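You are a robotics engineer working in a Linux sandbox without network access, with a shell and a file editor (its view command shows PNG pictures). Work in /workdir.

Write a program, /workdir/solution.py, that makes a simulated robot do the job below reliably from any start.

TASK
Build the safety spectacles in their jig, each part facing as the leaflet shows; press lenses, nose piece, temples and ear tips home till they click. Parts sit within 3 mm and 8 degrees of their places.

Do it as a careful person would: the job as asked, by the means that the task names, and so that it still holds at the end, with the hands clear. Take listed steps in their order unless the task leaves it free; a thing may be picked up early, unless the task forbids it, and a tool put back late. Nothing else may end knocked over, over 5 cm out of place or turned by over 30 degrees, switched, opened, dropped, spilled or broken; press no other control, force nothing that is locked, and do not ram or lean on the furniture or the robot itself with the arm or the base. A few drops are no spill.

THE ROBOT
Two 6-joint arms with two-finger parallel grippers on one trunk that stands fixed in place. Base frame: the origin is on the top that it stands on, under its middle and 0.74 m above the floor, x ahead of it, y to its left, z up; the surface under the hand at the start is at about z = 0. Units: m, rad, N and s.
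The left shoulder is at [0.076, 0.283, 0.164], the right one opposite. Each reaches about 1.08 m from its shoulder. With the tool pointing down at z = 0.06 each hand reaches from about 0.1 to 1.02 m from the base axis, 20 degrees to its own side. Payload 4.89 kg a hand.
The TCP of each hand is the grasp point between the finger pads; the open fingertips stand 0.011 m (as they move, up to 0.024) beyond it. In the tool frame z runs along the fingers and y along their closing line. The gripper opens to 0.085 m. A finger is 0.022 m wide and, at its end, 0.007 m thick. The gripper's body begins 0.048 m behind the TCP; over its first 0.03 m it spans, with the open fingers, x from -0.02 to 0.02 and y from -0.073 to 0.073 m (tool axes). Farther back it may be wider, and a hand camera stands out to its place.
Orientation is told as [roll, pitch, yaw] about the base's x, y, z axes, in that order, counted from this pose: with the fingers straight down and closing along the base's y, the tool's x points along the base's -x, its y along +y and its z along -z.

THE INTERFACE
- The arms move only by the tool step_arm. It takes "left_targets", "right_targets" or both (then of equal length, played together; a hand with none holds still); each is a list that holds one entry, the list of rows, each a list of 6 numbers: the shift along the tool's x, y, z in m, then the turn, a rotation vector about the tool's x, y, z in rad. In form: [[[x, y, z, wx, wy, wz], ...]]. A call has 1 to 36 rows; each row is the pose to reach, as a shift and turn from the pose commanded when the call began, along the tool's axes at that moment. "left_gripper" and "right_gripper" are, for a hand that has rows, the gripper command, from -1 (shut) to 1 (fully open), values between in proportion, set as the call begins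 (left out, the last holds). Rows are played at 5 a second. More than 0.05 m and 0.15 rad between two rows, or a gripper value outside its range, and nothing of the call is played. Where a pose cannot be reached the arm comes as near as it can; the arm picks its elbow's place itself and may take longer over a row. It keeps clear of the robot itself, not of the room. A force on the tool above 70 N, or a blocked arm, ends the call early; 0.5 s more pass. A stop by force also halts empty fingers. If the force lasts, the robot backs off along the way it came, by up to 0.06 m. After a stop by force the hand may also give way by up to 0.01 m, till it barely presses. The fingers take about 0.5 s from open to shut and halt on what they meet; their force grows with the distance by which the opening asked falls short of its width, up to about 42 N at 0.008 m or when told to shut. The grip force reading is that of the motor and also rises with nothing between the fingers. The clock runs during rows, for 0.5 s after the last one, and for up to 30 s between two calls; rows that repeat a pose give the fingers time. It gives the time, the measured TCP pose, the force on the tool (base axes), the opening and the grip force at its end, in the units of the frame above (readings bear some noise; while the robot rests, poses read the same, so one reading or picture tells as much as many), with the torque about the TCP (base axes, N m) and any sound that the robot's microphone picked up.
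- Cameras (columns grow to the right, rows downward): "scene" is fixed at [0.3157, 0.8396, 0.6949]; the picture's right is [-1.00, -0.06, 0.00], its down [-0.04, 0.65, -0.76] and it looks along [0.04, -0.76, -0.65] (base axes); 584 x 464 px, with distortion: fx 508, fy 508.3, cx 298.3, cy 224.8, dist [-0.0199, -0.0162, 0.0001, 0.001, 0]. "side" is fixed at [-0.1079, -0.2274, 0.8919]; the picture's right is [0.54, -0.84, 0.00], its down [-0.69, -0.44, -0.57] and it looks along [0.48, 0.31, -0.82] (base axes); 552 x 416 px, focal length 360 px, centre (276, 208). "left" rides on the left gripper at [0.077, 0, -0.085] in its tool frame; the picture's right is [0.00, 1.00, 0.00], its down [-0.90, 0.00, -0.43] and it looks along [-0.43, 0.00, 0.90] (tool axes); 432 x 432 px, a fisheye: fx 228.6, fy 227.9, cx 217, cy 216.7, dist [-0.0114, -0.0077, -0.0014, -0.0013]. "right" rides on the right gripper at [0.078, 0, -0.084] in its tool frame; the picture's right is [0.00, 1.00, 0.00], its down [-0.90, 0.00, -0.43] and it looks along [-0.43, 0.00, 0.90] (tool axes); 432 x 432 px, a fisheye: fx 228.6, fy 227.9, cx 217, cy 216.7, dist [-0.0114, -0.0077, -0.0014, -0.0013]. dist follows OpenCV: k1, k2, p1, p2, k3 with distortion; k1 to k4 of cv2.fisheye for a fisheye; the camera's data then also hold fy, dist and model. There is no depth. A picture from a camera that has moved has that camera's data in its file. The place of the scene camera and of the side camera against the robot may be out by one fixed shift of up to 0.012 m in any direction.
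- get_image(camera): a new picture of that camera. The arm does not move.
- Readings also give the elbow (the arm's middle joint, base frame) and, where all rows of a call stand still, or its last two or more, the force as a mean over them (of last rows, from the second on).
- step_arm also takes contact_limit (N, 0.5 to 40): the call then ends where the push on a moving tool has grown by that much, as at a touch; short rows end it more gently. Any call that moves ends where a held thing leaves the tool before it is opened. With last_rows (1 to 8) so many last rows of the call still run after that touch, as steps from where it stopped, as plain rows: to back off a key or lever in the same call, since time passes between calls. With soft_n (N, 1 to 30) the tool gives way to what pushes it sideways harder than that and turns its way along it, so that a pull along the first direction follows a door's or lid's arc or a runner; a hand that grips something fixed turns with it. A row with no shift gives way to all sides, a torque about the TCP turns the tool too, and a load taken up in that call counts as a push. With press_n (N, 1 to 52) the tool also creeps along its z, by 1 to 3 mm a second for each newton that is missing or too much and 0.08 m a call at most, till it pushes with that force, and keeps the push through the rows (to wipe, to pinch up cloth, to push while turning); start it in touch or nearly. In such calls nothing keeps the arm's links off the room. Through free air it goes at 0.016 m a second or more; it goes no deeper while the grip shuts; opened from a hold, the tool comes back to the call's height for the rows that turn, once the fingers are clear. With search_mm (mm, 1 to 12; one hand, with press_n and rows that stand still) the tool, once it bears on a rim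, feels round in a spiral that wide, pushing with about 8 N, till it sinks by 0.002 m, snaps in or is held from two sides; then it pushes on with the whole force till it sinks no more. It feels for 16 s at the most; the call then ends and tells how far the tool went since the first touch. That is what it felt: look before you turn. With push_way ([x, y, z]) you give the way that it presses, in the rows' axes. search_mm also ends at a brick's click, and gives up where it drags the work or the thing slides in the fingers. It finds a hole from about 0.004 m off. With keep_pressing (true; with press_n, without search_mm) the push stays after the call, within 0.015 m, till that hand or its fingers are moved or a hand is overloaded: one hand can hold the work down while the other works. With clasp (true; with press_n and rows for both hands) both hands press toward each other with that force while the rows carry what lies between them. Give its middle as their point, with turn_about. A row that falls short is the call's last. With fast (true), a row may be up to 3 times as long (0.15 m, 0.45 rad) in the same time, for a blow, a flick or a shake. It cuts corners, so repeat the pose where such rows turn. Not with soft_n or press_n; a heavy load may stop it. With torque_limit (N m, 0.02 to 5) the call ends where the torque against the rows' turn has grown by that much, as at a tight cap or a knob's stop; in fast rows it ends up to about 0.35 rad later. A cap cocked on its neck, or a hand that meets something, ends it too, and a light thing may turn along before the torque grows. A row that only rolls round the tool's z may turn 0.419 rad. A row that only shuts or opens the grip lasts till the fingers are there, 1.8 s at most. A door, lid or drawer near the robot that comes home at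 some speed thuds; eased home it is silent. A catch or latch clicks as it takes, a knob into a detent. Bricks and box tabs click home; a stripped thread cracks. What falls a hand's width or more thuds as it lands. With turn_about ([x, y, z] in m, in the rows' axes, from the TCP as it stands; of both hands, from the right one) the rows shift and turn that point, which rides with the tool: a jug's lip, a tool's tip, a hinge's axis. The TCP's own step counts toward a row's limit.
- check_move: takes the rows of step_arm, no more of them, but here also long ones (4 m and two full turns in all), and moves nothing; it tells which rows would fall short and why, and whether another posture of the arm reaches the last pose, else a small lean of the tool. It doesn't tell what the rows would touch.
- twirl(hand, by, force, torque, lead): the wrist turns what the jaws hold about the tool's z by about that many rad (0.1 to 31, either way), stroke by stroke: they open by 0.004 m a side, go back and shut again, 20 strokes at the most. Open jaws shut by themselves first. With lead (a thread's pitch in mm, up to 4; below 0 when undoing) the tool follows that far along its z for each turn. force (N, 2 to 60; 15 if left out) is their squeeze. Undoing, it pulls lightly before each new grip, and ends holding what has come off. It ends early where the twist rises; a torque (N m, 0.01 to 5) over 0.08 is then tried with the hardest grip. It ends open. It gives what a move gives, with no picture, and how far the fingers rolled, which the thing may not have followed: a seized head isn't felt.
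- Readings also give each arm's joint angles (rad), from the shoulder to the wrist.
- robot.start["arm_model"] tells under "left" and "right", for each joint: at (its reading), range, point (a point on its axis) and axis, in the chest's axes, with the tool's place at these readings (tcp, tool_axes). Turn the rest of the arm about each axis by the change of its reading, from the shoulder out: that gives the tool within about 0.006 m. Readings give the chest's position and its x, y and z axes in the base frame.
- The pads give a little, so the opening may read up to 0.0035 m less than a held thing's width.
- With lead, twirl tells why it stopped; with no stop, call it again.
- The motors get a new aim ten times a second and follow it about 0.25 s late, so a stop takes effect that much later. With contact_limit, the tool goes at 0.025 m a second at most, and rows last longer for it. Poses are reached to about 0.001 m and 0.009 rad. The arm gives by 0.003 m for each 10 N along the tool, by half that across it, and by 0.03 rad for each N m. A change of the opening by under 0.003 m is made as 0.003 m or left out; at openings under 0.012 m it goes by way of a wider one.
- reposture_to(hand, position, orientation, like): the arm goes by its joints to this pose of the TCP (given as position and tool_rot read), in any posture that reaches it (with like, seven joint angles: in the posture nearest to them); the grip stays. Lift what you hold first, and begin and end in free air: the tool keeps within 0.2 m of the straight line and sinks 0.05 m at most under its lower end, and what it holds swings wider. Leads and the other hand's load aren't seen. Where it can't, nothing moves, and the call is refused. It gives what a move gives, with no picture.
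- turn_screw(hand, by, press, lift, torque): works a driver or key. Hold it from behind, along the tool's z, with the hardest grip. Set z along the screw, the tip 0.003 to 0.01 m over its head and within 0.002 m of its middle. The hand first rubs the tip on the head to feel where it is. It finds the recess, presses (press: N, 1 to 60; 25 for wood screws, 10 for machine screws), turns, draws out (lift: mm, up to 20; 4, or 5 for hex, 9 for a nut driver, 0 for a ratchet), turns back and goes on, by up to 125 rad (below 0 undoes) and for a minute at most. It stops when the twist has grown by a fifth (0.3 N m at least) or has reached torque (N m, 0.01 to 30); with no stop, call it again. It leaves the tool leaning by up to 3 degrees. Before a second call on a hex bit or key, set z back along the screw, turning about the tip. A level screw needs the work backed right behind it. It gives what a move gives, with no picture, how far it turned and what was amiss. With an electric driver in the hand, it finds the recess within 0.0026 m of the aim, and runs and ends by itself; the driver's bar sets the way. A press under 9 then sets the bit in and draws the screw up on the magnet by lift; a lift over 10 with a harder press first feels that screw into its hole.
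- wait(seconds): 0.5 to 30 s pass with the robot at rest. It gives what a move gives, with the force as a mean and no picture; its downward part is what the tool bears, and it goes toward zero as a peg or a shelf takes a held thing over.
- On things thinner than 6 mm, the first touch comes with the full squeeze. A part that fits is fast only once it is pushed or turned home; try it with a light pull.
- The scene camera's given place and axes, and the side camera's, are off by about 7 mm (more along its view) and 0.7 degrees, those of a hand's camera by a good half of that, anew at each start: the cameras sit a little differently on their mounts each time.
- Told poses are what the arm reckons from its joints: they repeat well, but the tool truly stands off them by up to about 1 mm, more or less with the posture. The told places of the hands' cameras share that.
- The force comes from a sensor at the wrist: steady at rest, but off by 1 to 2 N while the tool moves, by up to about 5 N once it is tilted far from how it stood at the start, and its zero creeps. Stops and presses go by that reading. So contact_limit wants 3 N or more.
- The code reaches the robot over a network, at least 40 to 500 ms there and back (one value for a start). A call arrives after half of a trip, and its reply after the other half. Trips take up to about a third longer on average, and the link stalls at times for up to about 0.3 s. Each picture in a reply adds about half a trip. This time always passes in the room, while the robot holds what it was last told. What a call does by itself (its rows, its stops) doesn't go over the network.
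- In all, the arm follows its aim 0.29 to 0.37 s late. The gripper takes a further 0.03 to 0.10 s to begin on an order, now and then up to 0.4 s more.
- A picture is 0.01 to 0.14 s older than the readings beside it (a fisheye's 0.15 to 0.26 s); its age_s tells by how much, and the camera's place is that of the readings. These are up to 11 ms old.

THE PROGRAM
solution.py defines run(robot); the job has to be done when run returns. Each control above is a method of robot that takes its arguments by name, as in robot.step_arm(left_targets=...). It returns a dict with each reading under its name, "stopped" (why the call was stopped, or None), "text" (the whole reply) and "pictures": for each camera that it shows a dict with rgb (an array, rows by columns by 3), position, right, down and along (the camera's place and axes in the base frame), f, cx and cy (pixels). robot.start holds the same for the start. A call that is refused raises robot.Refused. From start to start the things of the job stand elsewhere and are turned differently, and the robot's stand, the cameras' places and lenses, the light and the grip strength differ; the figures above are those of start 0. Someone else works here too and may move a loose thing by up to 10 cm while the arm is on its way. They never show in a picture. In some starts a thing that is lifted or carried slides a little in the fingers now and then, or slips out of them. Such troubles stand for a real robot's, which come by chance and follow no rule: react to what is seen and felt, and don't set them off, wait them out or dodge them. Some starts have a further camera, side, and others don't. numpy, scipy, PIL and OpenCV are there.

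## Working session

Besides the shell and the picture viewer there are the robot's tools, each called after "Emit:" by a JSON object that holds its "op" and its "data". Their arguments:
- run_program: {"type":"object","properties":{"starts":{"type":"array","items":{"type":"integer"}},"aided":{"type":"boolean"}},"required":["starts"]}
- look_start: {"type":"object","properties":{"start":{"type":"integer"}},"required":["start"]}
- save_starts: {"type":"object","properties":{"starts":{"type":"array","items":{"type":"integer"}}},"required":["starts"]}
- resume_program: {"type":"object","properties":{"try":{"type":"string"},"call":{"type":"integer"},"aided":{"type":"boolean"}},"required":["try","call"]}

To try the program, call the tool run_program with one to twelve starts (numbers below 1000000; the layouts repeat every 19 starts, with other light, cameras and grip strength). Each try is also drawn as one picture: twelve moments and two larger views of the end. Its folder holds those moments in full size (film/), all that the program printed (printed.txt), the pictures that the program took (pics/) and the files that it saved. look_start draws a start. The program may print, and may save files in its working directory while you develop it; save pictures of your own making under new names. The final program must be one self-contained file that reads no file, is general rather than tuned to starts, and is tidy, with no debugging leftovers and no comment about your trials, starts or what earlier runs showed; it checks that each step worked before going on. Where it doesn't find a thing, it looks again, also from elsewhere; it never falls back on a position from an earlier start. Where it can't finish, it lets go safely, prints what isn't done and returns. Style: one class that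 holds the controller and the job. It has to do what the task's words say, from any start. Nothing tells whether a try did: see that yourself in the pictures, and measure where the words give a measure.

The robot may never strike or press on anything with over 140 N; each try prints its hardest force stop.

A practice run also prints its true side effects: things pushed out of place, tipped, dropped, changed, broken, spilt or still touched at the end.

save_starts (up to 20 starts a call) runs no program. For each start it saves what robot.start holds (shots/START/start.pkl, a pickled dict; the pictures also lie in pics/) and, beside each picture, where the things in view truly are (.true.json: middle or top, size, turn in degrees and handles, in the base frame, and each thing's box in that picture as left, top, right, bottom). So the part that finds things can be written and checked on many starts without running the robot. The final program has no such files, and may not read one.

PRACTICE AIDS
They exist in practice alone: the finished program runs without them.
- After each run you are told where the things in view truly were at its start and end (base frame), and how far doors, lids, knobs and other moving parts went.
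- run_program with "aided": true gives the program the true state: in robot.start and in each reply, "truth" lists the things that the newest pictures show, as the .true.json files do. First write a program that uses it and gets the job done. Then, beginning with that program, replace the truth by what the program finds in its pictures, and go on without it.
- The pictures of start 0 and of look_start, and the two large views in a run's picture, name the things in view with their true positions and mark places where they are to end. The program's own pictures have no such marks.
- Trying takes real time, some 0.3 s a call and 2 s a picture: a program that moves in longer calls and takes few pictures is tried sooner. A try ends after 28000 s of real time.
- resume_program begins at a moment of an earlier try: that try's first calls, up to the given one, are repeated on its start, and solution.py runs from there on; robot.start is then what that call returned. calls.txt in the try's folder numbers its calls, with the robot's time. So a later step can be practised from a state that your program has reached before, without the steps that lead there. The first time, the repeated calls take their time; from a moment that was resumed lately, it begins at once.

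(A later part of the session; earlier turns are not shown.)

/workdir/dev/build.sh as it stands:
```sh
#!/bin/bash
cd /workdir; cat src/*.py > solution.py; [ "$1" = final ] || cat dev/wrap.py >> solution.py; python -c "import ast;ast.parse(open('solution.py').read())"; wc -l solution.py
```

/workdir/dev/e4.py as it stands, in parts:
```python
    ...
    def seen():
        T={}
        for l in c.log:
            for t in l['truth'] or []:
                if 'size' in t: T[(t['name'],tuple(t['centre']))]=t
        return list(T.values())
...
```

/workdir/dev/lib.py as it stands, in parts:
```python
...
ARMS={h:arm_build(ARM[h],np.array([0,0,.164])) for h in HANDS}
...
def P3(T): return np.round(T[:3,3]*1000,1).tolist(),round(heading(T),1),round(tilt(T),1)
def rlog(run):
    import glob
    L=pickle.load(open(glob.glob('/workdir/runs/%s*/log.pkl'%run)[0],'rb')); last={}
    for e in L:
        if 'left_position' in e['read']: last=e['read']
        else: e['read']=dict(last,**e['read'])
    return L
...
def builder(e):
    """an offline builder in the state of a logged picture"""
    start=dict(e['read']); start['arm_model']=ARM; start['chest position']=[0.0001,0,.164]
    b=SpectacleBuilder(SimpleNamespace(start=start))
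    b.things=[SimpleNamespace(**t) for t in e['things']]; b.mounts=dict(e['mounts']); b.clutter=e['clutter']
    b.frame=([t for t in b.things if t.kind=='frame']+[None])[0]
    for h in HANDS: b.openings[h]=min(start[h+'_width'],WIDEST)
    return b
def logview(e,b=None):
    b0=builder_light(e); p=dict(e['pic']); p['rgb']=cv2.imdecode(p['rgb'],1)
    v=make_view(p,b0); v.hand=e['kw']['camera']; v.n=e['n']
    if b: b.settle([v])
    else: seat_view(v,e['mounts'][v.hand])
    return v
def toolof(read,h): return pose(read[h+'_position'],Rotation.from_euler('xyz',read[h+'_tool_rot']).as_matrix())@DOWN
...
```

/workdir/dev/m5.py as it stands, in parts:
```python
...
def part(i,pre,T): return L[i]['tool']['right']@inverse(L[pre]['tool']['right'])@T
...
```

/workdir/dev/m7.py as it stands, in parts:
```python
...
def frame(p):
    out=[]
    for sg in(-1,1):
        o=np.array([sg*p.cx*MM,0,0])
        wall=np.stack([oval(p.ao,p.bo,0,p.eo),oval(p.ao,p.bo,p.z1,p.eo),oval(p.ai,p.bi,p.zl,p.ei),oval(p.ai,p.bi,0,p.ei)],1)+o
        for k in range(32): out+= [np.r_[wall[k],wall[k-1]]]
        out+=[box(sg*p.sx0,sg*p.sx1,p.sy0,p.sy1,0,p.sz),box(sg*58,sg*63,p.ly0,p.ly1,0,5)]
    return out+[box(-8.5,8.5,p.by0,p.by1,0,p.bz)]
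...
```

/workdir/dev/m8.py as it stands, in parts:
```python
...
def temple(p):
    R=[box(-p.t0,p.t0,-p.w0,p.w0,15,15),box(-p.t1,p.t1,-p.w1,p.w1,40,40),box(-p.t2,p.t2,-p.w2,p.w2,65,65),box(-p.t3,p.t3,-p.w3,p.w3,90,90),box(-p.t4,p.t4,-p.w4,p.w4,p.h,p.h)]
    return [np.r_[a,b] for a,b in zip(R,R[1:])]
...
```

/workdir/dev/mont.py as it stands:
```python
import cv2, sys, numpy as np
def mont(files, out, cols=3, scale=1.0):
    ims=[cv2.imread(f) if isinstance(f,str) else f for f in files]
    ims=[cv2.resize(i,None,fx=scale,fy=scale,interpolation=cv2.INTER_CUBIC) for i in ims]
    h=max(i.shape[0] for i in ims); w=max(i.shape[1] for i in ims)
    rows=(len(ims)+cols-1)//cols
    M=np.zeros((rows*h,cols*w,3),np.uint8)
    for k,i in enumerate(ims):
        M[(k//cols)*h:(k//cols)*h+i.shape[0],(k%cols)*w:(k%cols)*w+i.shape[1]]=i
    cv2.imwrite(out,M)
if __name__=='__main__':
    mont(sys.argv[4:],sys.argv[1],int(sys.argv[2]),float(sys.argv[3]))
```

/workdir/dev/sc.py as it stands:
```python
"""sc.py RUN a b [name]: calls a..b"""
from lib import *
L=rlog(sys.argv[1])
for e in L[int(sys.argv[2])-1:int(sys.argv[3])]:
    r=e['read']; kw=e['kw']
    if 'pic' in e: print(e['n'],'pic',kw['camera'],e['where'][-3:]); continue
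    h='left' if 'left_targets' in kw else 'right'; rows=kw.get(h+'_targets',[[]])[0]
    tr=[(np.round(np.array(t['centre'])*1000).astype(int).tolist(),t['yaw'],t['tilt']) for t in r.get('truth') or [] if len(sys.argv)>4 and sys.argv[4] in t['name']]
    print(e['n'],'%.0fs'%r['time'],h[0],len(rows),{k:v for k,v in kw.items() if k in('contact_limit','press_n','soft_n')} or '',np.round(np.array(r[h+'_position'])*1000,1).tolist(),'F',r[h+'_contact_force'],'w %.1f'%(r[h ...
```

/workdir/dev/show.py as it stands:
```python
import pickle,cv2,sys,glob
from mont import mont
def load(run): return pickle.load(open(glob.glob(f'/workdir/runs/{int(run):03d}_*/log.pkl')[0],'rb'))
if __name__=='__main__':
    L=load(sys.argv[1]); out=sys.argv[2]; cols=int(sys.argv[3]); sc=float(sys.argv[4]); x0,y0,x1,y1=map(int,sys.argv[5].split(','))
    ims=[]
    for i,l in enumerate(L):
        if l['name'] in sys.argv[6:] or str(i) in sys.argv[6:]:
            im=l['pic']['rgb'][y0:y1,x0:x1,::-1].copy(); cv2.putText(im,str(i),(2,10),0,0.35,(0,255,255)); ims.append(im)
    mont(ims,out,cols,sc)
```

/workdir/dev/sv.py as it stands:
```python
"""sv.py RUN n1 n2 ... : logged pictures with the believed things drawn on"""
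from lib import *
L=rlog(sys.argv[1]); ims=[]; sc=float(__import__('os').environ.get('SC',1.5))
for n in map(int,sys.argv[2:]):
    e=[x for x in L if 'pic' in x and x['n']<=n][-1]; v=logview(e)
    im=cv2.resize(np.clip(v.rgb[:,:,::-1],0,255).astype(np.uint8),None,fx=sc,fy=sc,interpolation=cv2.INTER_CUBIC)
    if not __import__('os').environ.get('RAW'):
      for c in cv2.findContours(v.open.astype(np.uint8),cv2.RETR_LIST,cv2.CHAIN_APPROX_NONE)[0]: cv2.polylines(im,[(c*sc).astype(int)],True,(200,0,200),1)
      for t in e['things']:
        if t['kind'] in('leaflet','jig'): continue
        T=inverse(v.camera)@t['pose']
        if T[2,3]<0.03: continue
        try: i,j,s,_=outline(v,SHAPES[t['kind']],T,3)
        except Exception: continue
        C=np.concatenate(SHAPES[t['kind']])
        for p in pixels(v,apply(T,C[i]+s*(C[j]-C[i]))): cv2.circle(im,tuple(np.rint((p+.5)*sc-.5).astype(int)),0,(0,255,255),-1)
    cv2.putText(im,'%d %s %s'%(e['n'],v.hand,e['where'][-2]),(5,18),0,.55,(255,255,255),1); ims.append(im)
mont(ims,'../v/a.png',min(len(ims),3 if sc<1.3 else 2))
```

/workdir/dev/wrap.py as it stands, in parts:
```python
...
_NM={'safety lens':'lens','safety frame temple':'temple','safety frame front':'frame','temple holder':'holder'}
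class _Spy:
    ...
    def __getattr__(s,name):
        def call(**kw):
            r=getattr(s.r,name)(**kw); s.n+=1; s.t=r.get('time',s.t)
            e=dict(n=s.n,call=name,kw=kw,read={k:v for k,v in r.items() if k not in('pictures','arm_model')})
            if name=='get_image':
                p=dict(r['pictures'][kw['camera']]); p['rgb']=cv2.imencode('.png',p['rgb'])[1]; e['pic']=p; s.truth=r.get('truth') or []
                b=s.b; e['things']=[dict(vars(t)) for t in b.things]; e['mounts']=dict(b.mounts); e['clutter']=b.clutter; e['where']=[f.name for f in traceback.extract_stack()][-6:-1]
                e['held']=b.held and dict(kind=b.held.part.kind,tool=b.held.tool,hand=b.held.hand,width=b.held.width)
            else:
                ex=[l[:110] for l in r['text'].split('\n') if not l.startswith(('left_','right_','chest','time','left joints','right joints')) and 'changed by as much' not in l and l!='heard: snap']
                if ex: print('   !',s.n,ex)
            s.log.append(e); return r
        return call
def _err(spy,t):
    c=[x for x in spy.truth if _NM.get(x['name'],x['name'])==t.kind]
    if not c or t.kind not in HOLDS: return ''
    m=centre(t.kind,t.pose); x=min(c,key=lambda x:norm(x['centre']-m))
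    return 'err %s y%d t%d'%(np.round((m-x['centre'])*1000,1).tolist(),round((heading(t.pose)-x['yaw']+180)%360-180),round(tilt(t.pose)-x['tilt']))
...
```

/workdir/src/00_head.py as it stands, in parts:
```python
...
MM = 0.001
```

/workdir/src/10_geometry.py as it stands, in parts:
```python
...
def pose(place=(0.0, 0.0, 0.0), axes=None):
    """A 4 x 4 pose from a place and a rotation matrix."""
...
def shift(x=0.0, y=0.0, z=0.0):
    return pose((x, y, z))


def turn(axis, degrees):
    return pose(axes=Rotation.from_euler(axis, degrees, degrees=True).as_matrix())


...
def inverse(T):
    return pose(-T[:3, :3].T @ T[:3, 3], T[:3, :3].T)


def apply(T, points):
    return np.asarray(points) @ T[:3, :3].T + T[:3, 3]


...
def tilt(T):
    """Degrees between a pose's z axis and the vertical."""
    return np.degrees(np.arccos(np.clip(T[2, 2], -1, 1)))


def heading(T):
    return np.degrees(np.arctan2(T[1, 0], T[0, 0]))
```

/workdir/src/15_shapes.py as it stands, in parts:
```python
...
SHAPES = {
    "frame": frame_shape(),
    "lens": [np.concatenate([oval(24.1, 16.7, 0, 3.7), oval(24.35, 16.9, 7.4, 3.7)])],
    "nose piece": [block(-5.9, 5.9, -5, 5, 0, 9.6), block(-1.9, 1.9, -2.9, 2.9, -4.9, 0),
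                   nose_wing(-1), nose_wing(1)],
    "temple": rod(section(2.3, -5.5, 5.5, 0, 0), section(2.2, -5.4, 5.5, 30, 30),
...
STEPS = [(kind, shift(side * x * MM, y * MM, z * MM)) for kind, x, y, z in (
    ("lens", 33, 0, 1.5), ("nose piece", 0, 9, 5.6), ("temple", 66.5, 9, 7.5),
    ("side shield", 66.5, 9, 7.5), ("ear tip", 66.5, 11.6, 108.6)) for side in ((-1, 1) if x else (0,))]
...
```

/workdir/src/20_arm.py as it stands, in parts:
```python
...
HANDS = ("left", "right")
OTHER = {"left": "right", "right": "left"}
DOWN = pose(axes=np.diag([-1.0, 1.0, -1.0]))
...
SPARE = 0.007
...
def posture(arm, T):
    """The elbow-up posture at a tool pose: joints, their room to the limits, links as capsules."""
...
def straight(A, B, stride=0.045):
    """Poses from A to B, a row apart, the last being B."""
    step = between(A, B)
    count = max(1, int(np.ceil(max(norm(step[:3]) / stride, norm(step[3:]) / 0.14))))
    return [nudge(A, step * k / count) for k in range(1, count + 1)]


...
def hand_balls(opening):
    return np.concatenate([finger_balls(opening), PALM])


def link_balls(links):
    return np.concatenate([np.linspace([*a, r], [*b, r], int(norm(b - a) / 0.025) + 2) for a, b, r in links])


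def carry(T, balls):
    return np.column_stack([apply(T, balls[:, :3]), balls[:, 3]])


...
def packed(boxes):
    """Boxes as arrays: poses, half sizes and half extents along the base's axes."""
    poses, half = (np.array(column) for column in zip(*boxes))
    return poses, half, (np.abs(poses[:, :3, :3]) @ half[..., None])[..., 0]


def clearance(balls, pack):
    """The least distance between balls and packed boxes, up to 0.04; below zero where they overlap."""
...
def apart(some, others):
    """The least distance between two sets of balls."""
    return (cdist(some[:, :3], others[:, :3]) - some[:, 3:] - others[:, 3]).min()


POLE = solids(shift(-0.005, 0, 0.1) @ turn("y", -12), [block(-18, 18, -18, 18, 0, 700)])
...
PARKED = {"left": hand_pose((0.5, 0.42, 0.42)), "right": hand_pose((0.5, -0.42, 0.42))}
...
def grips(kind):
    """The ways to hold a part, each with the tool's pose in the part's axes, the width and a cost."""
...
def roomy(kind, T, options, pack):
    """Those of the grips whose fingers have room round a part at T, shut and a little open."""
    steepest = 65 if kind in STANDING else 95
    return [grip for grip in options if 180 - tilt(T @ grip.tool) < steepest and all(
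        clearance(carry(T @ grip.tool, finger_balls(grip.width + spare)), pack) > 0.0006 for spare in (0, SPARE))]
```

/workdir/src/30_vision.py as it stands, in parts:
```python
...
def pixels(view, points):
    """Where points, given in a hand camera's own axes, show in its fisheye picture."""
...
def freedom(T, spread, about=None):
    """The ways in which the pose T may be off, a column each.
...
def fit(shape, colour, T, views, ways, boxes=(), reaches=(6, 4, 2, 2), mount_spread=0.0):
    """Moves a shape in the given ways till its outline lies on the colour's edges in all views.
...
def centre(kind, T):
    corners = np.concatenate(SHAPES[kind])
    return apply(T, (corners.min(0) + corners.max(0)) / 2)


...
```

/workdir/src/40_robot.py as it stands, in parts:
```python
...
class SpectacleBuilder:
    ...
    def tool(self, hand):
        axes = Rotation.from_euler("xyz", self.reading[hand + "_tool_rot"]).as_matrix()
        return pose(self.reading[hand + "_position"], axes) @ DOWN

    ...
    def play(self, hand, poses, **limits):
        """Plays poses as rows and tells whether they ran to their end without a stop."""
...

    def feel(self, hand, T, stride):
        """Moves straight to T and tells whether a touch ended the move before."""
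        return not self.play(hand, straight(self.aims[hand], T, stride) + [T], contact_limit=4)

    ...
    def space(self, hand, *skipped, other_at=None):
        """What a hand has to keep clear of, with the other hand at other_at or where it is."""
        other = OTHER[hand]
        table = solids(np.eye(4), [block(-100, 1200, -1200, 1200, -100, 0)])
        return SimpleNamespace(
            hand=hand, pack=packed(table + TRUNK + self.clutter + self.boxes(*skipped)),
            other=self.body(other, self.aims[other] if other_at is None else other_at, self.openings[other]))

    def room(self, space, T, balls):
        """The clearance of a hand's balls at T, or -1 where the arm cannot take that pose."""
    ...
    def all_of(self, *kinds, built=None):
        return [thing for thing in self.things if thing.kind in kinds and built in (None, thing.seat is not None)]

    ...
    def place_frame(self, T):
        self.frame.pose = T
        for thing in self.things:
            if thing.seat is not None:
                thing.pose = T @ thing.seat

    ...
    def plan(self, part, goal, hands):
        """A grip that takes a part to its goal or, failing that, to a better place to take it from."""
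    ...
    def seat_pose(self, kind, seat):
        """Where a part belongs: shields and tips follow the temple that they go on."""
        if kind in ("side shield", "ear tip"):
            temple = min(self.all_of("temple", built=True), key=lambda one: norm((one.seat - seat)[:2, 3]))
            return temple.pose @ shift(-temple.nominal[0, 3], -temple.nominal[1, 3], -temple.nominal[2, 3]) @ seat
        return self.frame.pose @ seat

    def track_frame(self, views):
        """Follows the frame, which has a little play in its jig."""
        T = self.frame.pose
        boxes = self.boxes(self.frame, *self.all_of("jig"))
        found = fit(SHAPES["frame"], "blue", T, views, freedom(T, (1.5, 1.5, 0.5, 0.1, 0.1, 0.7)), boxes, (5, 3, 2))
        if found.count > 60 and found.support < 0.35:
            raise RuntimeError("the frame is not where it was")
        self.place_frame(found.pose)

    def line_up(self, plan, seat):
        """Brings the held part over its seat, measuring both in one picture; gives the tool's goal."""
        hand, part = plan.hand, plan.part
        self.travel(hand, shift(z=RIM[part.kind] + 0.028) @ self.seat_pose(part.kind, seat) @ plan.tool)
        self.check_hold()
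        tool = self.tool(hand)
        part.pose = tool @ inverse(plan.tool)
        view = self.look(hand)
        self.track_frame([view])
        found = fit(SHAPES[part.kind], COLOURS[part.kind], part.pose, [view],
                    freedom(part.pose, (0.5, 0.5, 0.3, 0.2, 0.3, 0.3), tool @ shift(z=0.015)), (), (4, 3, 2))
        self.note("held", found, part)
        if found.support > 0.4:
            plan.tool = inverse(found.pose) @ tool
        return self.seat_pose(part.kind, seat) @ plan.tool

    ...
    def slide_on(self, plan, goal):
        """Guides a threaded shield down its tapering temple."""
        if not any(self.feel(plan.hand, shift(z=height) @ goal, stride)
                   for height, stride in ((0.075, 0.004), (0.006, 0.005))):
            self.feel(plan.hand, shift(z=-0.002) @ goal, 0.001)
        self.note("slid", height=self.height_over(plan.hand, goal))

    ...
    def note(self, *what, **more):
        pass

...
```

```bash
cd /workdir && python - <<'E'
p='src/40_robot.py'; s=open(p).read()
old=s[s.index('    def track_frame('):s.index('    def line_up(')]
new='''    def track_frame(self, views):
        """Follows the frame and its temples, which have a little play in the jig."""
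        T, temples = self.frame.pose, self.all_of("temple", built=True)
        shape = SHAPES["frame"] + [apply(temple.seat, piece) for temple in temples for piece in SHAPES["temple"]]
        boxes = self.boxes(self.frame, *temples, *self.all_of("jig"))
        found = fit(shape, "striped", T, views, freedom(T, (1.5, 1.5, 0.5, 0.1, 0.1, 0.7)), boxes, (5, 3, 2))
        self.note("frame", found, self.frame)
        if found.count > 60 and found.support < 0.2:
            raise RuntimeError("the frame is not where it was")
        self.place_frame(found.pose)

'''
s=s.replace(old,new)
s=s.replace('''    def feel(self, hand, T, stride):
        """Moves straight to T and tells whether a touch ended the move before."""
        return not self.play(hand, straight(self.aims[hand], T, stride) + [T], contact_limit=4)''','''    def feel(self, hand, T, stride, force=4):
        """Moves straight to T and tells whether a touch ended the move before."""
        return not self.play(hand, straight(self.aims[hand], T, stride) + [T], contact_limit=force)''')
s=s.replace('''        if not any(self.feel(plan.hand, shift(z=height) @ goal, stride)
                   for height, stride in ((0.075, 0.004), (0.006, 0.005))):
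            self.feel(plan.hand, shift(z=-0.002) @ goal, 0.001)''','''        if not any(self.feel(plan.hand, shift(z=height) @ goal, 0.005, 10) for height in (0.075, 0.005)):
            self.feel(plan.hand, shift(z=-0.002) @ goal, 0.001, 6)''')
open(p,'w').write(s)
p='dev/wrap.py'; s=open(p).read()
s=s.replace('''            s.log.append(e); return r
''','''                s.watch(r)
            s.log.append(e); return r
''')
s=s.replace('''def _err(spy,t):''','''    rel=None; seen={}
    def watch(s,r):
        b=s.b; tr=[x for x in r.get('truth') or [] if 'centre' in x]; mine=None
        if b.held:
            h=b.held.hand; T=pose(r[h+'_position'],Rotation.from_euler('xyz',r[h+'_tool_rot']).as_matrix())@DOWN
            P=T@inverse(b.held.tool); m=centre(b.held.part.kind,P)
            c=[x for x in tr if _NM.get(x['name'],x['name'])==b.held.part.kind]
            if c:
                mine=min(c,key=lambda x:norm(x['centre']-m)); rel=apply(inverse(T),mine['centre'])*1000
                if s.rel is not None and norm(rel-s.rel)>1.8: print('   SLID',s.n,b.held.part.kind,np.round(rel-s.rel,1).tolist(),'y%d t%d'%((heading(P)-mine['yaw']+180)%360-180,tilt(P)-mine['tilt']),'w %.1f'%(r[h+'_width']*1000)); s.rel=rel
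                if s.rel is None: s.rel=rel
        else: s.rel=None
        now={}
        for x in tr: now.setdefault(x['name'],[]).append(x['centre'])
        for k,v in now.items():
            old=s.seen.get(k)
            if old and len(old)==len(v) and not(b.held and _NM.get(k,k)==b.held.part.kind):
                for c in v:
                    d=min(norm(np.subtract(c,o)) for o in old)
                    if d>0.0035: print('   MOVED',s.n,k,'by %d to'%(d*1000),np.round(np.array(c)*1000).astype(int).tolist())
        s.seen=now
def _err(spy,t):''')
open(p,'w').write(s)
E
dev/build.sh
```

```text
1526 solution.py
```

Emit:
{"op": "run_program", "data": {"starts": [1,2,3], "aided": true}}

```text
start 1: the program ran to its end; ended at 537 s after 220 calls; force stops 0; side effects: none; picture: runs/019_start1/film.png
truly, at the start (base frame, m): side shield middle [0.187, -0.292, 0.017], turned 57.0 degrees; side shield middle [0.398, -0.237, 0.029], turned 99.0 degrees; nose piece middle [0.196, 0.229, 0.006], turned 166.0 degrees; safety lens middle [0.425, 0.196, 0.025], turned -98.0 degrees; safety frame temple middle [0.368, -0.196, 0.066], turned -88.0 degrees; ear tip middle [0.367, -0.316, 0.034], turned -88.0 degrees; safety lens middle [0.412, 0.107, 0.025], turned -98.0 degrees; safety frame temple middle [0.44, -0.193, 0.066], turned -88.0 degrees; ear tip middle [0.439, -0.313, 0.034], turned -88.0 degrees; leaflet middle [0.633, -0.019, 0.133], turned -89.0 degrees; sealed poly bag box middle [0.68, -0.57, 0.035], turned -93.0 degrees; lens rest middle [0.389, 0.156, 0.011], turned -98.0 degrees; temple holder middle [0.404, -0.255, 0.015], turned -88.0 degrees; safety frame front middle [0.3, -0.05, 0.03], turned -90.0 degrees
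truly, at the end (base frame, m): side shield middle [0.187, -0.292, 0.017], turned 57.0 degrees; side shield middle [0.398, -0.236, 0.029], turned 99.0 degrees; nose piece middle [0.301, -0.049, 0.035], turned -90.0 degrees; safety lens middle [0.3, -0.017, 0.031], turned -90.0 degrees; safety frame temple middle [0.309, -0.116, 0.088], turned -90.0 degrees; ear tip middle [0.367, -0.316, 0.034], turned -87.0 degrees; safety lens middle [0.3, -0.083, 0.031], turned -90.0 degrees; safety frame temple middle [0.309, 0.017, 0.088], turned -90.0 degrees; ear tip middle [0.439, -0.312, 0.034], turned -87.0 degrees; temple holder middle [0.404, -0.254, 0.015], turned -87.0 degrees; safety frame front middle [0.3, -0.05, 0.03], turned -90.0 degrees; safety frame bench lamp switch middle [0.737, 0.603, 0.341], turned to 20.0 degrees (shut 0.0, open 20.0); sealed screw box middle [0.67, 0.474, 0.105], turned -86.0 degrees; sealed screw box middle [0.67, 0.48, 0.035], turned -93.0 degrees
truly, parts that move: safety frame bench lamp switch turns from 0 (shut) to 20 (open) degrees: 20 at the start, 20 to 20 on the way, 20 at the end
| temp 0.58 [-1.5, -0.9, 3.9] y0 t0 | side 0.79 [-1.5, -0.2, 2.4] y0 t1 | side 0.74 [-1.8, 0.2, 1.0] y0 t5 clutter 35
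 53 plan lens left lean 0/0 w 33.7 open 48 cost -0.9 score 0.97  err [-1.2, 1.3, -0.2] y0 t1 
  64 frame sup 0.90 n 267 moved [0.1, -0.2, 0.1, 0.0, -0.0, -0.5]  
  64 held sup 0.56 n 78 moved [-0.2, -0.4, -0.1, 2.3, -0.1, 0.5] err [-0.9, 1.0, 0.3] y0 t0 
  67 touch height 1.0 
  75 press push 28.0 sunk -1.2 snap
 85 plan lens left lean 0/0 w 33.7 open 48 cost -0.9 score 0.96  err [-0.4, 1.1, -0.4] y0 t1 
  96 frame sup 0.85 n 330 moved [0.4, 0.6, -0.1, -0.1, -0.0, -0.3]  
  96 held sup 0.59 n 77 moved [-0.2, -0.5, -0.0, 1.6, 0.1, -0.6] err [-0.7, 0.7, -0.2] y0 t1 
  99 touch height 1.3 
  106 press push 19.2 sunk -1.3 snap
 116 plan nose piece left lean 14/30 w 11.8 open 26 cost 0.7 score 0.97  err [-0.3, 0.6, 0.5] y0 t0 
  127 frame sup 0.77 n 218 moved [-0.1, -0.3, -0.1, 0.1, 0.0, -1.3]  
  127 held sup 0.72 n 56 moved [0.2, 0.8, -0.0, 0.5, -0.1, -0.7] err [0.0, 0.5, -0.1] y0 t-3 
  130 touch height 2.7 
  134 press push 38.3 sunk -1.7 snap
 148 plan temple right lean 0/0 w 3.9 open 18 cost -1.4 score 0.87  err [-2.0, -0.2, 4.0] y-1 t0 
  159 frame sup 0.46 n 203 moved [-0.9, -1.6, 0.1, -0.1, -0.0, -1.6]  
  159 held sup 0.86 n 65 moved [0.1, 0.2, 0.0, 0.6, -0.3, -0.2] err [-1.7, -0.8, 3.9] y0 t0 
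  162 touch height 1.9 
  163 press push 12.6 sunk -1.3 snap
  171 frame sup 0.64 n 674 moved [-0.6, 0.9, 0.8, 0.6, -1.3, -0.2]  
  171 temple sup 0.80 n 273 moved [0.1, 0.0, 0.2, 0.1, -1.3, -0.4] err [-2.2, -0.2, 4.3] y0 t0 
 179 plan temple right lean 0/0 w 3.9 open 18 cost -1.4 score 0.82  err [-2.2, 0.4, 4.8] y-1 t0 
  190 frame sup 0.61 n 305 moved [0.1, -0.2, 0.3, -0.5, -1.0, -1.1]  
  190 held sup 0.92 n 65 moved [0.1, -0.0, -0.0, 0.3, -0.2, -0.2] err [-1.8, -0.1, 3.6] y0 t0 
  193 touch height 1.3 
  194 press push 13.4 sunk -1.4 snap
  203 frame sup 0.70 n 789 moved [-0.0, 0.2, 0.2, -1.2, -1.3, 2.2]  
  203 temple sup 0.75 n 271 moved [-0.1, -0.0, -0.1, -1.2, 0.7, -1.8] err [-1.6, 0.0, 4.5] y0 t0 
 211 plan side shield right lean 30/29 w 2.3 open 16 cost 0.2 score 0.87  err [-2.0, 0.0, 1.6] y0 t1 
   ! 216 ["right hand out of reach, approached as far as the arm can: row 2 (row 2: the arm would meet the robot's body; "]
   ! 217 ["right hand out of reach, approached as far as the arm can: row 1 (row 1: the arm would meet the robot's body; "]
side shield: the right hand was held up on its way
END built 5 calls 220 sim 537 real 686 cpu 65

start 2: the program ran to its end; ended at 520 s after 182 calls; force stops 0; side effects: none; picture: runs/019_start2/film.png
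truly, at the start (base frame, m): side shield middle [0.146, -0.092, 0.017], turned 86.0 degrees; side shield middle [0.173, -0.237, 0.017], turned 172.0 degrees; nose piece middle [0.409, 0.082, 0.006], turned -84.0 degrees; safety lens middle [0.341, 0.319, 0.025], turned -94.0 degrees; safety frame temple middle [0.243, -0.132, 0.066], turned -87.0 degrees; ear tip middle [0.242, -0.253, 0.034], turned -87.0 degrees; safety lens middle [0.335, 0.23, 0.025], turned -94.0 degrees; safety frame temple middle [0.315, -0.129, 0.066], turned -87.0 degrees; ear tip middle [0.314, -0.249, 0.034], turned -87.0 degrees; leaflet middle [0.563, 0.019, 0.133], turned -87.0 degrees; sealed poly bag box middle [0.63, -0.47, 0.035], turned -93.0 degrees; temple holder middle [0.279, -0.191, 0.015], turned -87.0 degrees; lens rest middle [0.308, 0.276, 0.011], turned -94.0 degrees
truly, at the end (base frame, m): side shield middle [0.146, -0.092, 0.017], turned 86.0 degrees; side shield middle [0.173, -0.237, 0.017], turned 172.0 degrees; nose piece middle [0.409, 0.082, 0.006], turned -84.0 degrees; safety lens middle [0.18, 0.218, 0.017], turned -45.0 degrees; safety frame temple middle [0.243, -0.132, 0.066], turned -87.0 degrees; ear tip middle [0.242, -0.253, 0.034], turned -87.0 degrees; safety lens middle [0.335, 0.23, 0.025], turned -94.0 degrees; safety frame temple middle [0.315, -0.129, 0.066], turned -87.0 degrees; ear tip middle [0.314, -0.249, 0.034], turned -87.0 degrees; sealed screw box middle [0.62, 0.574, 0.105], turned -86.0 degrees; sealed poly bag box middle [0.63, -0.47, 0.035], turned -93.0 degrees; sealed screw box middle [0.62, 0.58, 0.035], turned -93.0 degrees
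23 stock lens 0.88 [-0.9, -0.2, -0.6] y1 t6 | lens 0.84 [-0.6, -1.2, -0.5] y1 t8 | ear  0.89 [-0.6, -1.8, -1.0] y-3 t1 | ear  0.88 [-0.5, -1.0, -1.0] y-3 t2 | nose 0.64 [-0.5, 0.5, 0.5] y-76 t77 | temp 0.74 [-0.5, -2.1, 3.4] y-1 t0 | temp 0.69 [-0.4, -1.9, 3.4] y-1 t0 | side 0.73 [-0.7, -0.9, -2.0] y2 t2 | side 0.69 [1.0, -1.0, -0.3] y2 t1 clutter 25
45 stock lens 0.76 [-1.2, -0.1, -1.6] y0 t3 | lens 0.72 [-0.6, -1.0, -1.0] y1 t2 | ear  0.88 [-0.5, -1.6, 0.3] y-6 t2 | ear  0.79 [-0.6, -0.9, 1.0] y-1 t0 | nose 0.55 [-1.0, -0.9, 2.0] y-72 t76 | temp 0.67 [-0.4, -1.7, 4.0] y-1 t0 | temp 0.64 [-0.6, -1.6, 4.0] y0 t0 | side 0.73 [-0.1, -1.0, -1.2] y0 t2 | side 0.65 [1.0, -1.2, 1.7] y0 t0 clutter 32
 53 plan lens left lean 45/44 w 48.7 open 63 cost 1.7 score 0.95 VIA TABLE err [-0.3, 0.1, -1.6] y0 t1 
lens: no grip takes the lens to its seat
lens: no grip takes the lens to its seat
lens: no grip takes the lens to its seat
not done: lens, lens, nose piece, temple, temple, side shield, side shield, ear tip, ear tip
END built 0 calls 182 sim 519 real 685 cpu 171

start 3: the program ran to its end; ended at 343 s after 142 calls; force stops 0; side effects: none; picture: runs/019_start3/film.png
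truly, at the start (base frame, m): side shield middle [0.228, -0.349, 0.017], turned -124.0 degrees; side shield middle [0.396, -0.042, 0.017], turned -8.0 degrees; nose piece middle [0.196, 0.031, 0.006], turned 82.0 degrees; safety lens middle [0.224, 0.247, 0.025], turned -74.0 degrees; safety frame temple middle [0.346, -0.159, 0.066], turned -88.0 degrees; ear tip middle [0.345, -0.28, 0.034], turned -88.0 degrees; safety lens middle [0.249, 0.161, 0.025], turned -74.0 degrees; safety frame temple middle [0.418, -0.157, 0.066], turned -88.0 degrees; ear tip middle [0.416, -0.277, 0.034], turned -88.0 degrees; leaflet middle [0.619, 0.064, 0.133], turned -93.0 degrees; sealed poly bag box middle [0.68, -0.52, 0.035], turned -93.0 degrees; temple holder middle [0.382, -0.218, 0.015], turned -88.0 degrees; safety frame front middle [0.3, 0.0, 0.03], turned -90.0 degrees
truly, at the end (base frame, m): side shield middle [0.228, -0.349, 0.017], turned -124.0 degrees; side shield middle [0.396, -0.042, 0.017], turned -8.0 degrees; nose piece middle [0.24, 0.1, 0.008], turned -178.0 degrees; safety lens middle [0.3, 0.033, 0.031], turned -91.0 degrees; safety frame temple middle [0.346, -0.159, 0.066], turned -88.0 degrees; ear tip middle [0.345, -0.28, 0.034], turned -88.0 degrees; safety lens middle [0.3, -0.033, 0.031], turned -91.0 degrees; safety frame temple middle [0.418, -0.157, 0.066], turned -88.0 degrees; ear tip middle [0.416, -0.277, 0.034], turned -88.0 degrees; safety frame front middle [0.3, 0.0, 0.03], turned -91.0 degrees; lens rest middle [0.208, 0.196, 0.011], turned -74.0 degrees; temple holder middle [0.382, -0.218, 0.015], turned -88.0 degrees; leaflet middle [0.619, 0.064, 0.133], turned -93.0 degrees; steel test ball middle [0.366, 0.384, 0.012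], turned -118.0 degrees; odds tin middle [0.366, 0.384, 0.009], turned -118.0 degrees; sealed poly bag box middle [0.68, -0.52, 0.035], turned -93.0 degrees
23 stock lens 0.89 [0.1, -0.4, 0.8] y0 t10 | lens 0.83 [-0.4, -1.6, 0.7] y-1 t11 | ear  0.79 [1.2, -0.1, -0.3] y-8 t3 | ear  0.78 [-0.2, 0.3, 0.2] y-9 t4 | nose 0.61 [0.8, -1.9, 5.7] y-75 t76 | temp 0.53 [1.5, -0.3, 3.6] y0 t0 | temp 0.39 [278.1, -240.4, 48.6] y-115 t143 | side 0.68 [0.5, -0.0, -0.3] y4 t1 | side 0.58 [-223.9, 132.1, 69.3] y121 t104 clutter 14
44 stock lens 0.77 [-0.0, -0.6, -0.2] y-2 t4 | lens 0.73 [0.2, -1.0, -0.3] y-1 t5 | ear  0.76 [-0.4, 0.1, 0.8] y-6 t3 | ear  0.75 [1.1, -0.3, 1.2] y-9 t4 | nose 0.73 [0.5, -0.2, 0.8] y0 t-2 | temp 0.59 [0.2, -0.8, 4.4] y0 t0 | temp 0.53 [4.0, -1.1, 4.3] y180 t1 | side 0.77 [1.2, 0.6, 0.8] y-1 t1 | side 0.43 [-32.5, 411.6, -2.6] y93 t96 clutter 14
 52 plan lens left lean 1/0 w 33.7 open 48 cost -0.9 score 0.94  err [0.0, -0.7, -1.0] y0 t1 
   SLID 61 lens [-2.1, 1.3, 1.1] y0 t-3 w 33.9
  62 frame sup 0.89 n 277 moved [-0.3, 0.1, 0.1, -0.1, 0.0, -1.2]  
  62 held sup 0.66 n 75 moved [-0.0, -2.9, 0.5, -1.5, 0.0, 0.3] err [-1.1, -1.7, 0.4] y0 t-4 
  65 touch height 4.4 
  68 frame sup 0.84 n 275 moved [0.3, 0.3, -0.0, 0.0, 0.0, -6.3]  
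  68 held sup 0.86 n 77 moved [0.1, -0.6, -0.3, 5.4, -0.1, 0.2] err [-0.4, -2.6, 0.5] y0 t-4 
  71 touch height 5.7 
  74 frame sup 0.88 n 274 moved [0.0, 0.2, 0.0, -0.2, -0.0, -1.4]  
  74 held sup 0.89 n 75 moved [-0.0, -0.1, -0.3, 5.0, 0.1, -0.8] err [-0.7, -2.2, -0.0] y0 t-3 
  77 touch height 5.3 
  80 frame sup 0.83 n 277 moved [-0.3, -0.0, -0.0, 0.2, 0.0, -1.6]  
  80 held sup 0.89 n 73 moved [0.2, -0.3, -0.2, 4.6, -0.1, -0.3] err [-0.9, -2.6, -0.7] y0 t-4 
  83 touch height 2.4 
  91 press push 27.4 sunk -1.7 snap
 101 plan lens left lean 1/0 w 33.7 open 48 cost -0.9 score 1.00  err [-0.8, -1.6, -1.0] y0 t2 
  111 frame sup 0.85 n 308 moved [0.5, 0.1, -0.3, -0.0, 0.0, 2.0]  
  111 held sup 0.58 n 76 moved [0.3, -0.7, -0.1, 1.9, -0.5, 0.8] err [-1.0, -2.2, -0.9] y0 t-1 
  114 touch height 1.5 
  121 press push 20.1 sunk -1.4 snap
 132 plan nose piece left lean 15/0 w 12.4 open 26 cost -1.3 score 0.94  err [-0.7, -1.1, 0.0] y0 t0 
   ! 142 ['stopped in row 20 (left hand): the held thing left the tool; the commanded pose is now the measured one']
   SLID 142 nose piece [78.2, 18.9, 63.6] y24 t-3 w 0.0
nose piece: the left hand was held up on its way
END built 2 calls 142 sim 343 real 460 cpu 48
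```

```bash
cd /workdir/dev && python sc.py 019_start1 211 220; python - <<'E'
from lib import *
L=rlog('019_start1')
for n in (216,217): print([l for l in L[n-1]['read']['text'].split('\n') if 'reach' in l])
e=[x for x in L if 'pic' in x][-1]; b=builder(e)
for n in range(212,221):
    r=L[n-1]['read']; T=toolof(r,'right'); arm=posture(ARMS['right'],T)
    hand=carry(T,hand_balls(.016)); wrist=link_balls(arm.links[5:]); mv=np.concatenate([hand[hand[:,3]>.003],wrist])
    print(n,np.round(arm.joints,2),r['right_joint angles'],'room %.2f'%arm.room,[round(1000*apart(mv,link_balls([l]))) for l in arm.links[:5]],[round(1000*apart(hand,link_balls([l]))) for l in arm.links[:6]],round(1000*clearance(mv,packed(POLE))))
L=rlog('019_start2'); e=[x for x in L if x['n']==53][0]; b=builder(e)
for t in b.things: print(t.kind,P3(t.pose))
part=b.all_of('lens')[0]
for seat in (STEPS[0][1],STEPS[1][1]):
  goal=shift(z=.001)@b.seat_pose('lens',seat); sp=b.space('left',part,other_at=PARKED['right'])
  G=roomy('lens',goal,b.grips['lens'],sp.pack); print(len(G),sorted({g.group for g in G}))
  for g in G[:1]:
   for roll in (0,180):
    for h in HANDS:
      sp=b.space(h,part,other_at=PARKED[OTHER[h]])
      print(h,roll,[round(1000*b.room(sp,T@g.tool@turn('z',roll),hand_balls(g.width+SPARE)),1) for T in [goal]+[t.pose for t in b.all_of('lens')]], [round(posture(ARMS[h],T@g.tool@turn('z',roll)).room,2) for T in (goal,part.pose)])
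E
```

```text
211 pic right ['examine', 'look_round', 'look']
212 518s r 3  [206.8, -255.3, 53.7] F [0.2, -0.6, 1.1] w 16.8   
213 524s r 20  [307.1, -240.9, 232.0] F [0.9, -0.1, 0.1] w 16.8   
214 528s r 16  [201.1, -301.5, 76.0] F [1.7, 0.3, -0.4] w 16.8   
215 pic right ['do_step', 'pick', 'look']
216 530s r 2  [201.1, -301.5, 76.0] F [1.8, 0.3, -0.2] w 16.8   
217 531s r 11 {'contact_limit': 4} [201.1, -301.5, 76.0] F [1.6, 0.2, -0.3] w 16.8   
218 533s r 4 {'contact_limit': 4} [201.1, -301.5, 76.0] F [1.9, 0.3, -0.1] w 16.8   
219 535s r 3  [201.1, -301.5, 76.0] F [1.6, 0.2, -0.1] w 0.0   
220 537s r 8  [201.0, -301.7, 111.2] F [1.5, 0.3, -1.1] w 0.0   
["right hand out of reach, approached as far as the arm can: row 2 (row 2: the arm would meet the robot's body; short by 0.005 m and 0.0 rad)"]
["right hand out of reach, approached as far as the arm can: row 1 (row 1: the arm would meet the robot's body; short by 0.004 m and 0.0 rad)"]
212 [ 0.28 -0.53  2.73  2.13  1.64 -0.77] [0.276, -0.536, 0.0, 2.728, 2.128, 1.635, -0.77] room 0.13 [57, 46, 41, 263, -86] [58, 46, 77, 418, 91, 78] 40
213 [ 0.06 -0.45  2.18  1.55  1.45 -1.06] [0.059, -0.452, 0.0, 2.178, 1.546, 1.445, -1.061] room 0.68 [201, 176, 190, 259, -86] [201, 176, 189, 384, 113, 93] 40
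214 [-0.35 -0.53  2.62  1.58  1.46 -2.94] [-0.349, -0.529, 0.0, 2.625, 1.576, 1.464, -2.941] room 0.11 [61, 34, 48, 259, -86] [61, 34, 49, 426, 155, 118] 40
215 [-0.35 -0.53  2.62  1.58  1.46 -2.94] [-0.349, -0.529, 0.0, 2.625, 1.576, 1.464, -2.941] room 0.11 [61, 34, 48, 259, -86] [61, 34, 49, 426, 155, 118] 40
216 [-0.35 -0.53  2.62  1.58  1.46 -2.94] [-0.349, -0.529, 0.0, 2.625, 1.576, 1.464, -2.941] room 0.11 [61, 34, 48, 259, -86] [61, 34, 49, 426, 155, 118] 40
217 [-0.35 -0.53  2.62  1.58  1.46 -2.94] [-0.349, -0.529, 0.0, 2.625, 1.576, 1.464, -2.941] room 0.11 [61, 34, 48, 259, -86] [61, 34, 49, 426, 155, 118] 40
218 [-0.35 -0.53  2.62  1.58  1.46 -2.94] [-0.349, -0.529, 0.0, 2.625, 1.576, 1.464, -2.941] room 0.11 [61, 34, 48, 259, -86] [61, 34, 49, 426, 155, 118] 40
219 [-0.35 -0.53  2.62  1.58  1.46 -2.94] [-0.349, -0.529, 0.0, 2.625, 1.576, 1.464, -2.941] room 0.11 [61, 34, 48, 259, -86] [61, 34, 49, 426, 155, 118] 40
220 [-0.35 -0.6   2.55  1.43  1.47 -2.94] [-0.349, -0.599, 0.0, 2.548, 1.431, 1.464, -2.941] room 0.11 [61, 22, 34, 259, -86] [61, 22, 34, 408, 155, 118] 40
frame ([249.2, 49.1, 25.0], np.float64(-90.0), np.float64(0.2))
jig ([249.2, 49.1, 0.0], np.float64(-90.0), np.float64(0.0))
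leaflet ([466.0, 17.0, 0.0], np.float64(-88.0), np.float64(27.0))
lens rest ([307.4, 275.5, -0.2], np.float64(-93.5), np.float64(0.2))
holder ([278.3, -192.8, 0.4], np.float64(-87.4), np.float64(0.2))
lens ([339.7, 318.7, 19.7], np.float64(-94.0), np.float64(2.8))
lens ([334.5, 228.9, 20.3], np.float64(-93.4), np.float64(1.5))
ear tip ([319.8, -250.1, 12.8], np.float64(-93.1), np.float64(2.3))
ear tip ([247.7, -253.6, 13.5], np.float64(-88.4), np.float64(0.4))
nose piece ([399.3, 81.1, 7.1], np.float64(-155.7), np.float64(90.8))
temple ([314.4, -130.6, 12.5], np.float64(-87.5), np.float64(0.2))
temple ([242.3, -133.4, 12.5], np.float64(-87.5), np.float64(0.2))
side shield ([134.4, -93.0, -1.6], np.float64(86.2), np.float64(2.4))
side shield ([172.6, -249.5, 1.3], np.float64(172.4), np.float64(0.5))
0 []
0 []
```

```bash
cd /workdir/dev && cat > crop.py <<'E'
"""crop.py RUN x y z(mm) n0 n1 colour: crops round a point with a colour map"""
from lib import *
L=rlog(sys.argv[1]); P=np.array(list(map(float,sys.argv[2:5])))*MM; n0,n1=map(int,sys.argv[5:7]); col=sys.argv[7]
e=[x for x in L if 'pic' in x and x['n']>n1]; e=e[0] if e else [x for x in L if 'pic' in x][-1]; b=builder(e); ims=[]
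for x in L:
    if 'pic' in x and n0<=x['n']<=n1:
        v=logview(x,b); q=apply(inverse(v.camera),P); u=pixels(v,q)
        if q[2]<0.02 or norm(u-v.centre)>230: continue
        r=int(max(14,228*0.035/norm(q))); 
        def cut(im): return cv2.resize(cv2.getRectSubPix(im.astype(np.float32),(2*r,2*r),tuple(u)),(150,150),interpolation=cv2.INTER_CUBIC)
        a=cut(v.rgb[:,:,::-1]); m=np.dstack([cut(255*(1-v.open))*.6,cut(255*v.maps[col]),cut(255*v.maps[col])])
        im=np.clip(np.vstack([a,m]),0,255).astype(np.uint8); cv2.putText(im,'%d%s %d'%(x['n'],v.hand[0],norm(q)*1000),(2,12),0,.4,(255,255,255)); ims.append(im)
mont(ims,'../v/a.png',min(len(ims),9))
E
python crop.py 019_start3 228 -349 17 0 44 smoke; cp ../v/a.png ../v/b.png; SC=1 python sv.py 019_start3 4 6 9 11 16 18 21 23 25
```

```text
(no output)
```

View /workdir/v/b.png

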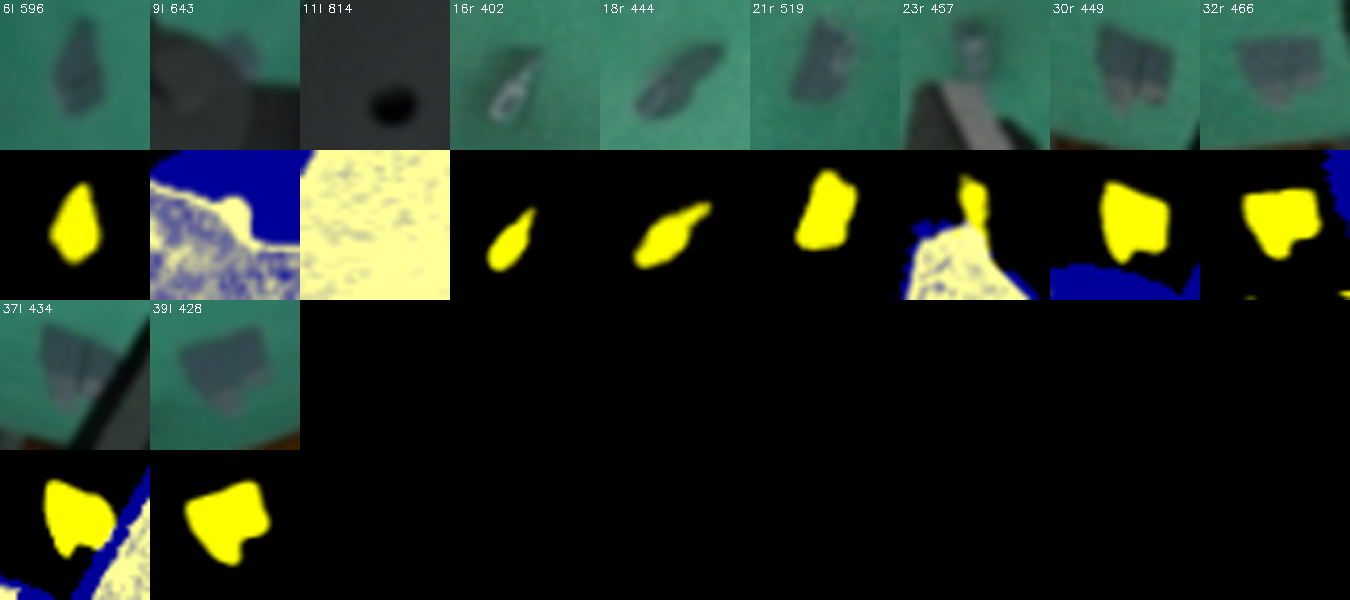

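View /workdir/v/a.png

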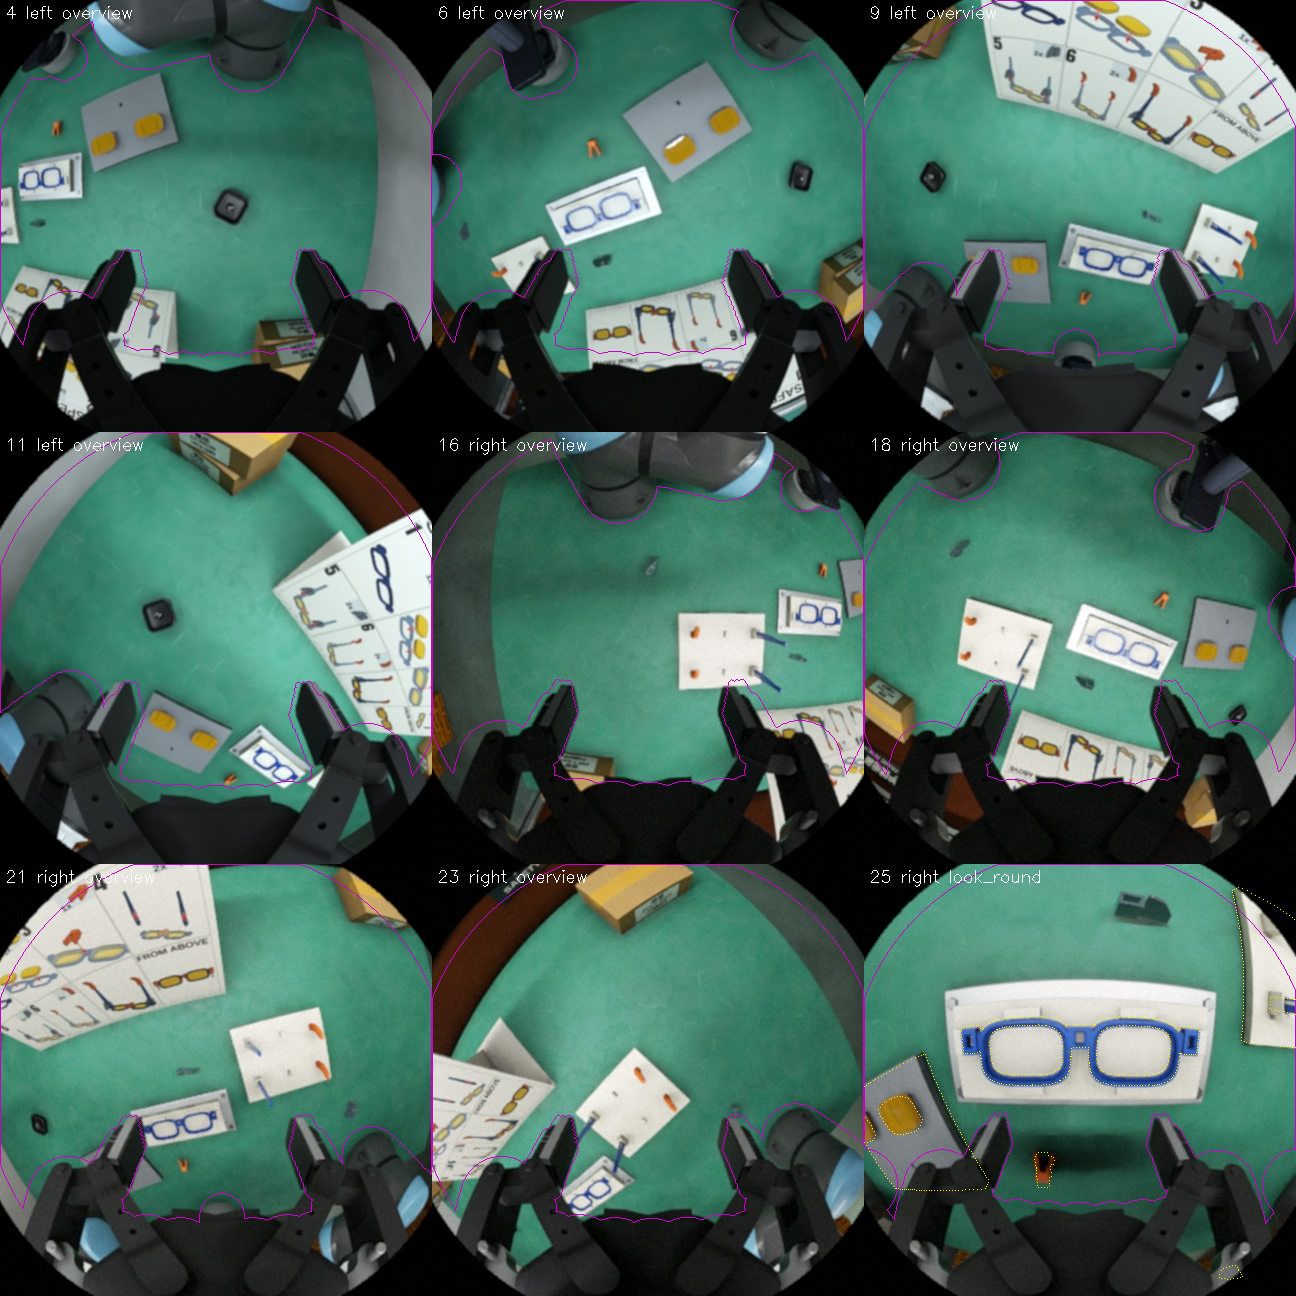

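```bash
cd /workdir/dev && python crop.py 019_start3 396 -42 17 0 44 smoke
```

```text
(no output)
```

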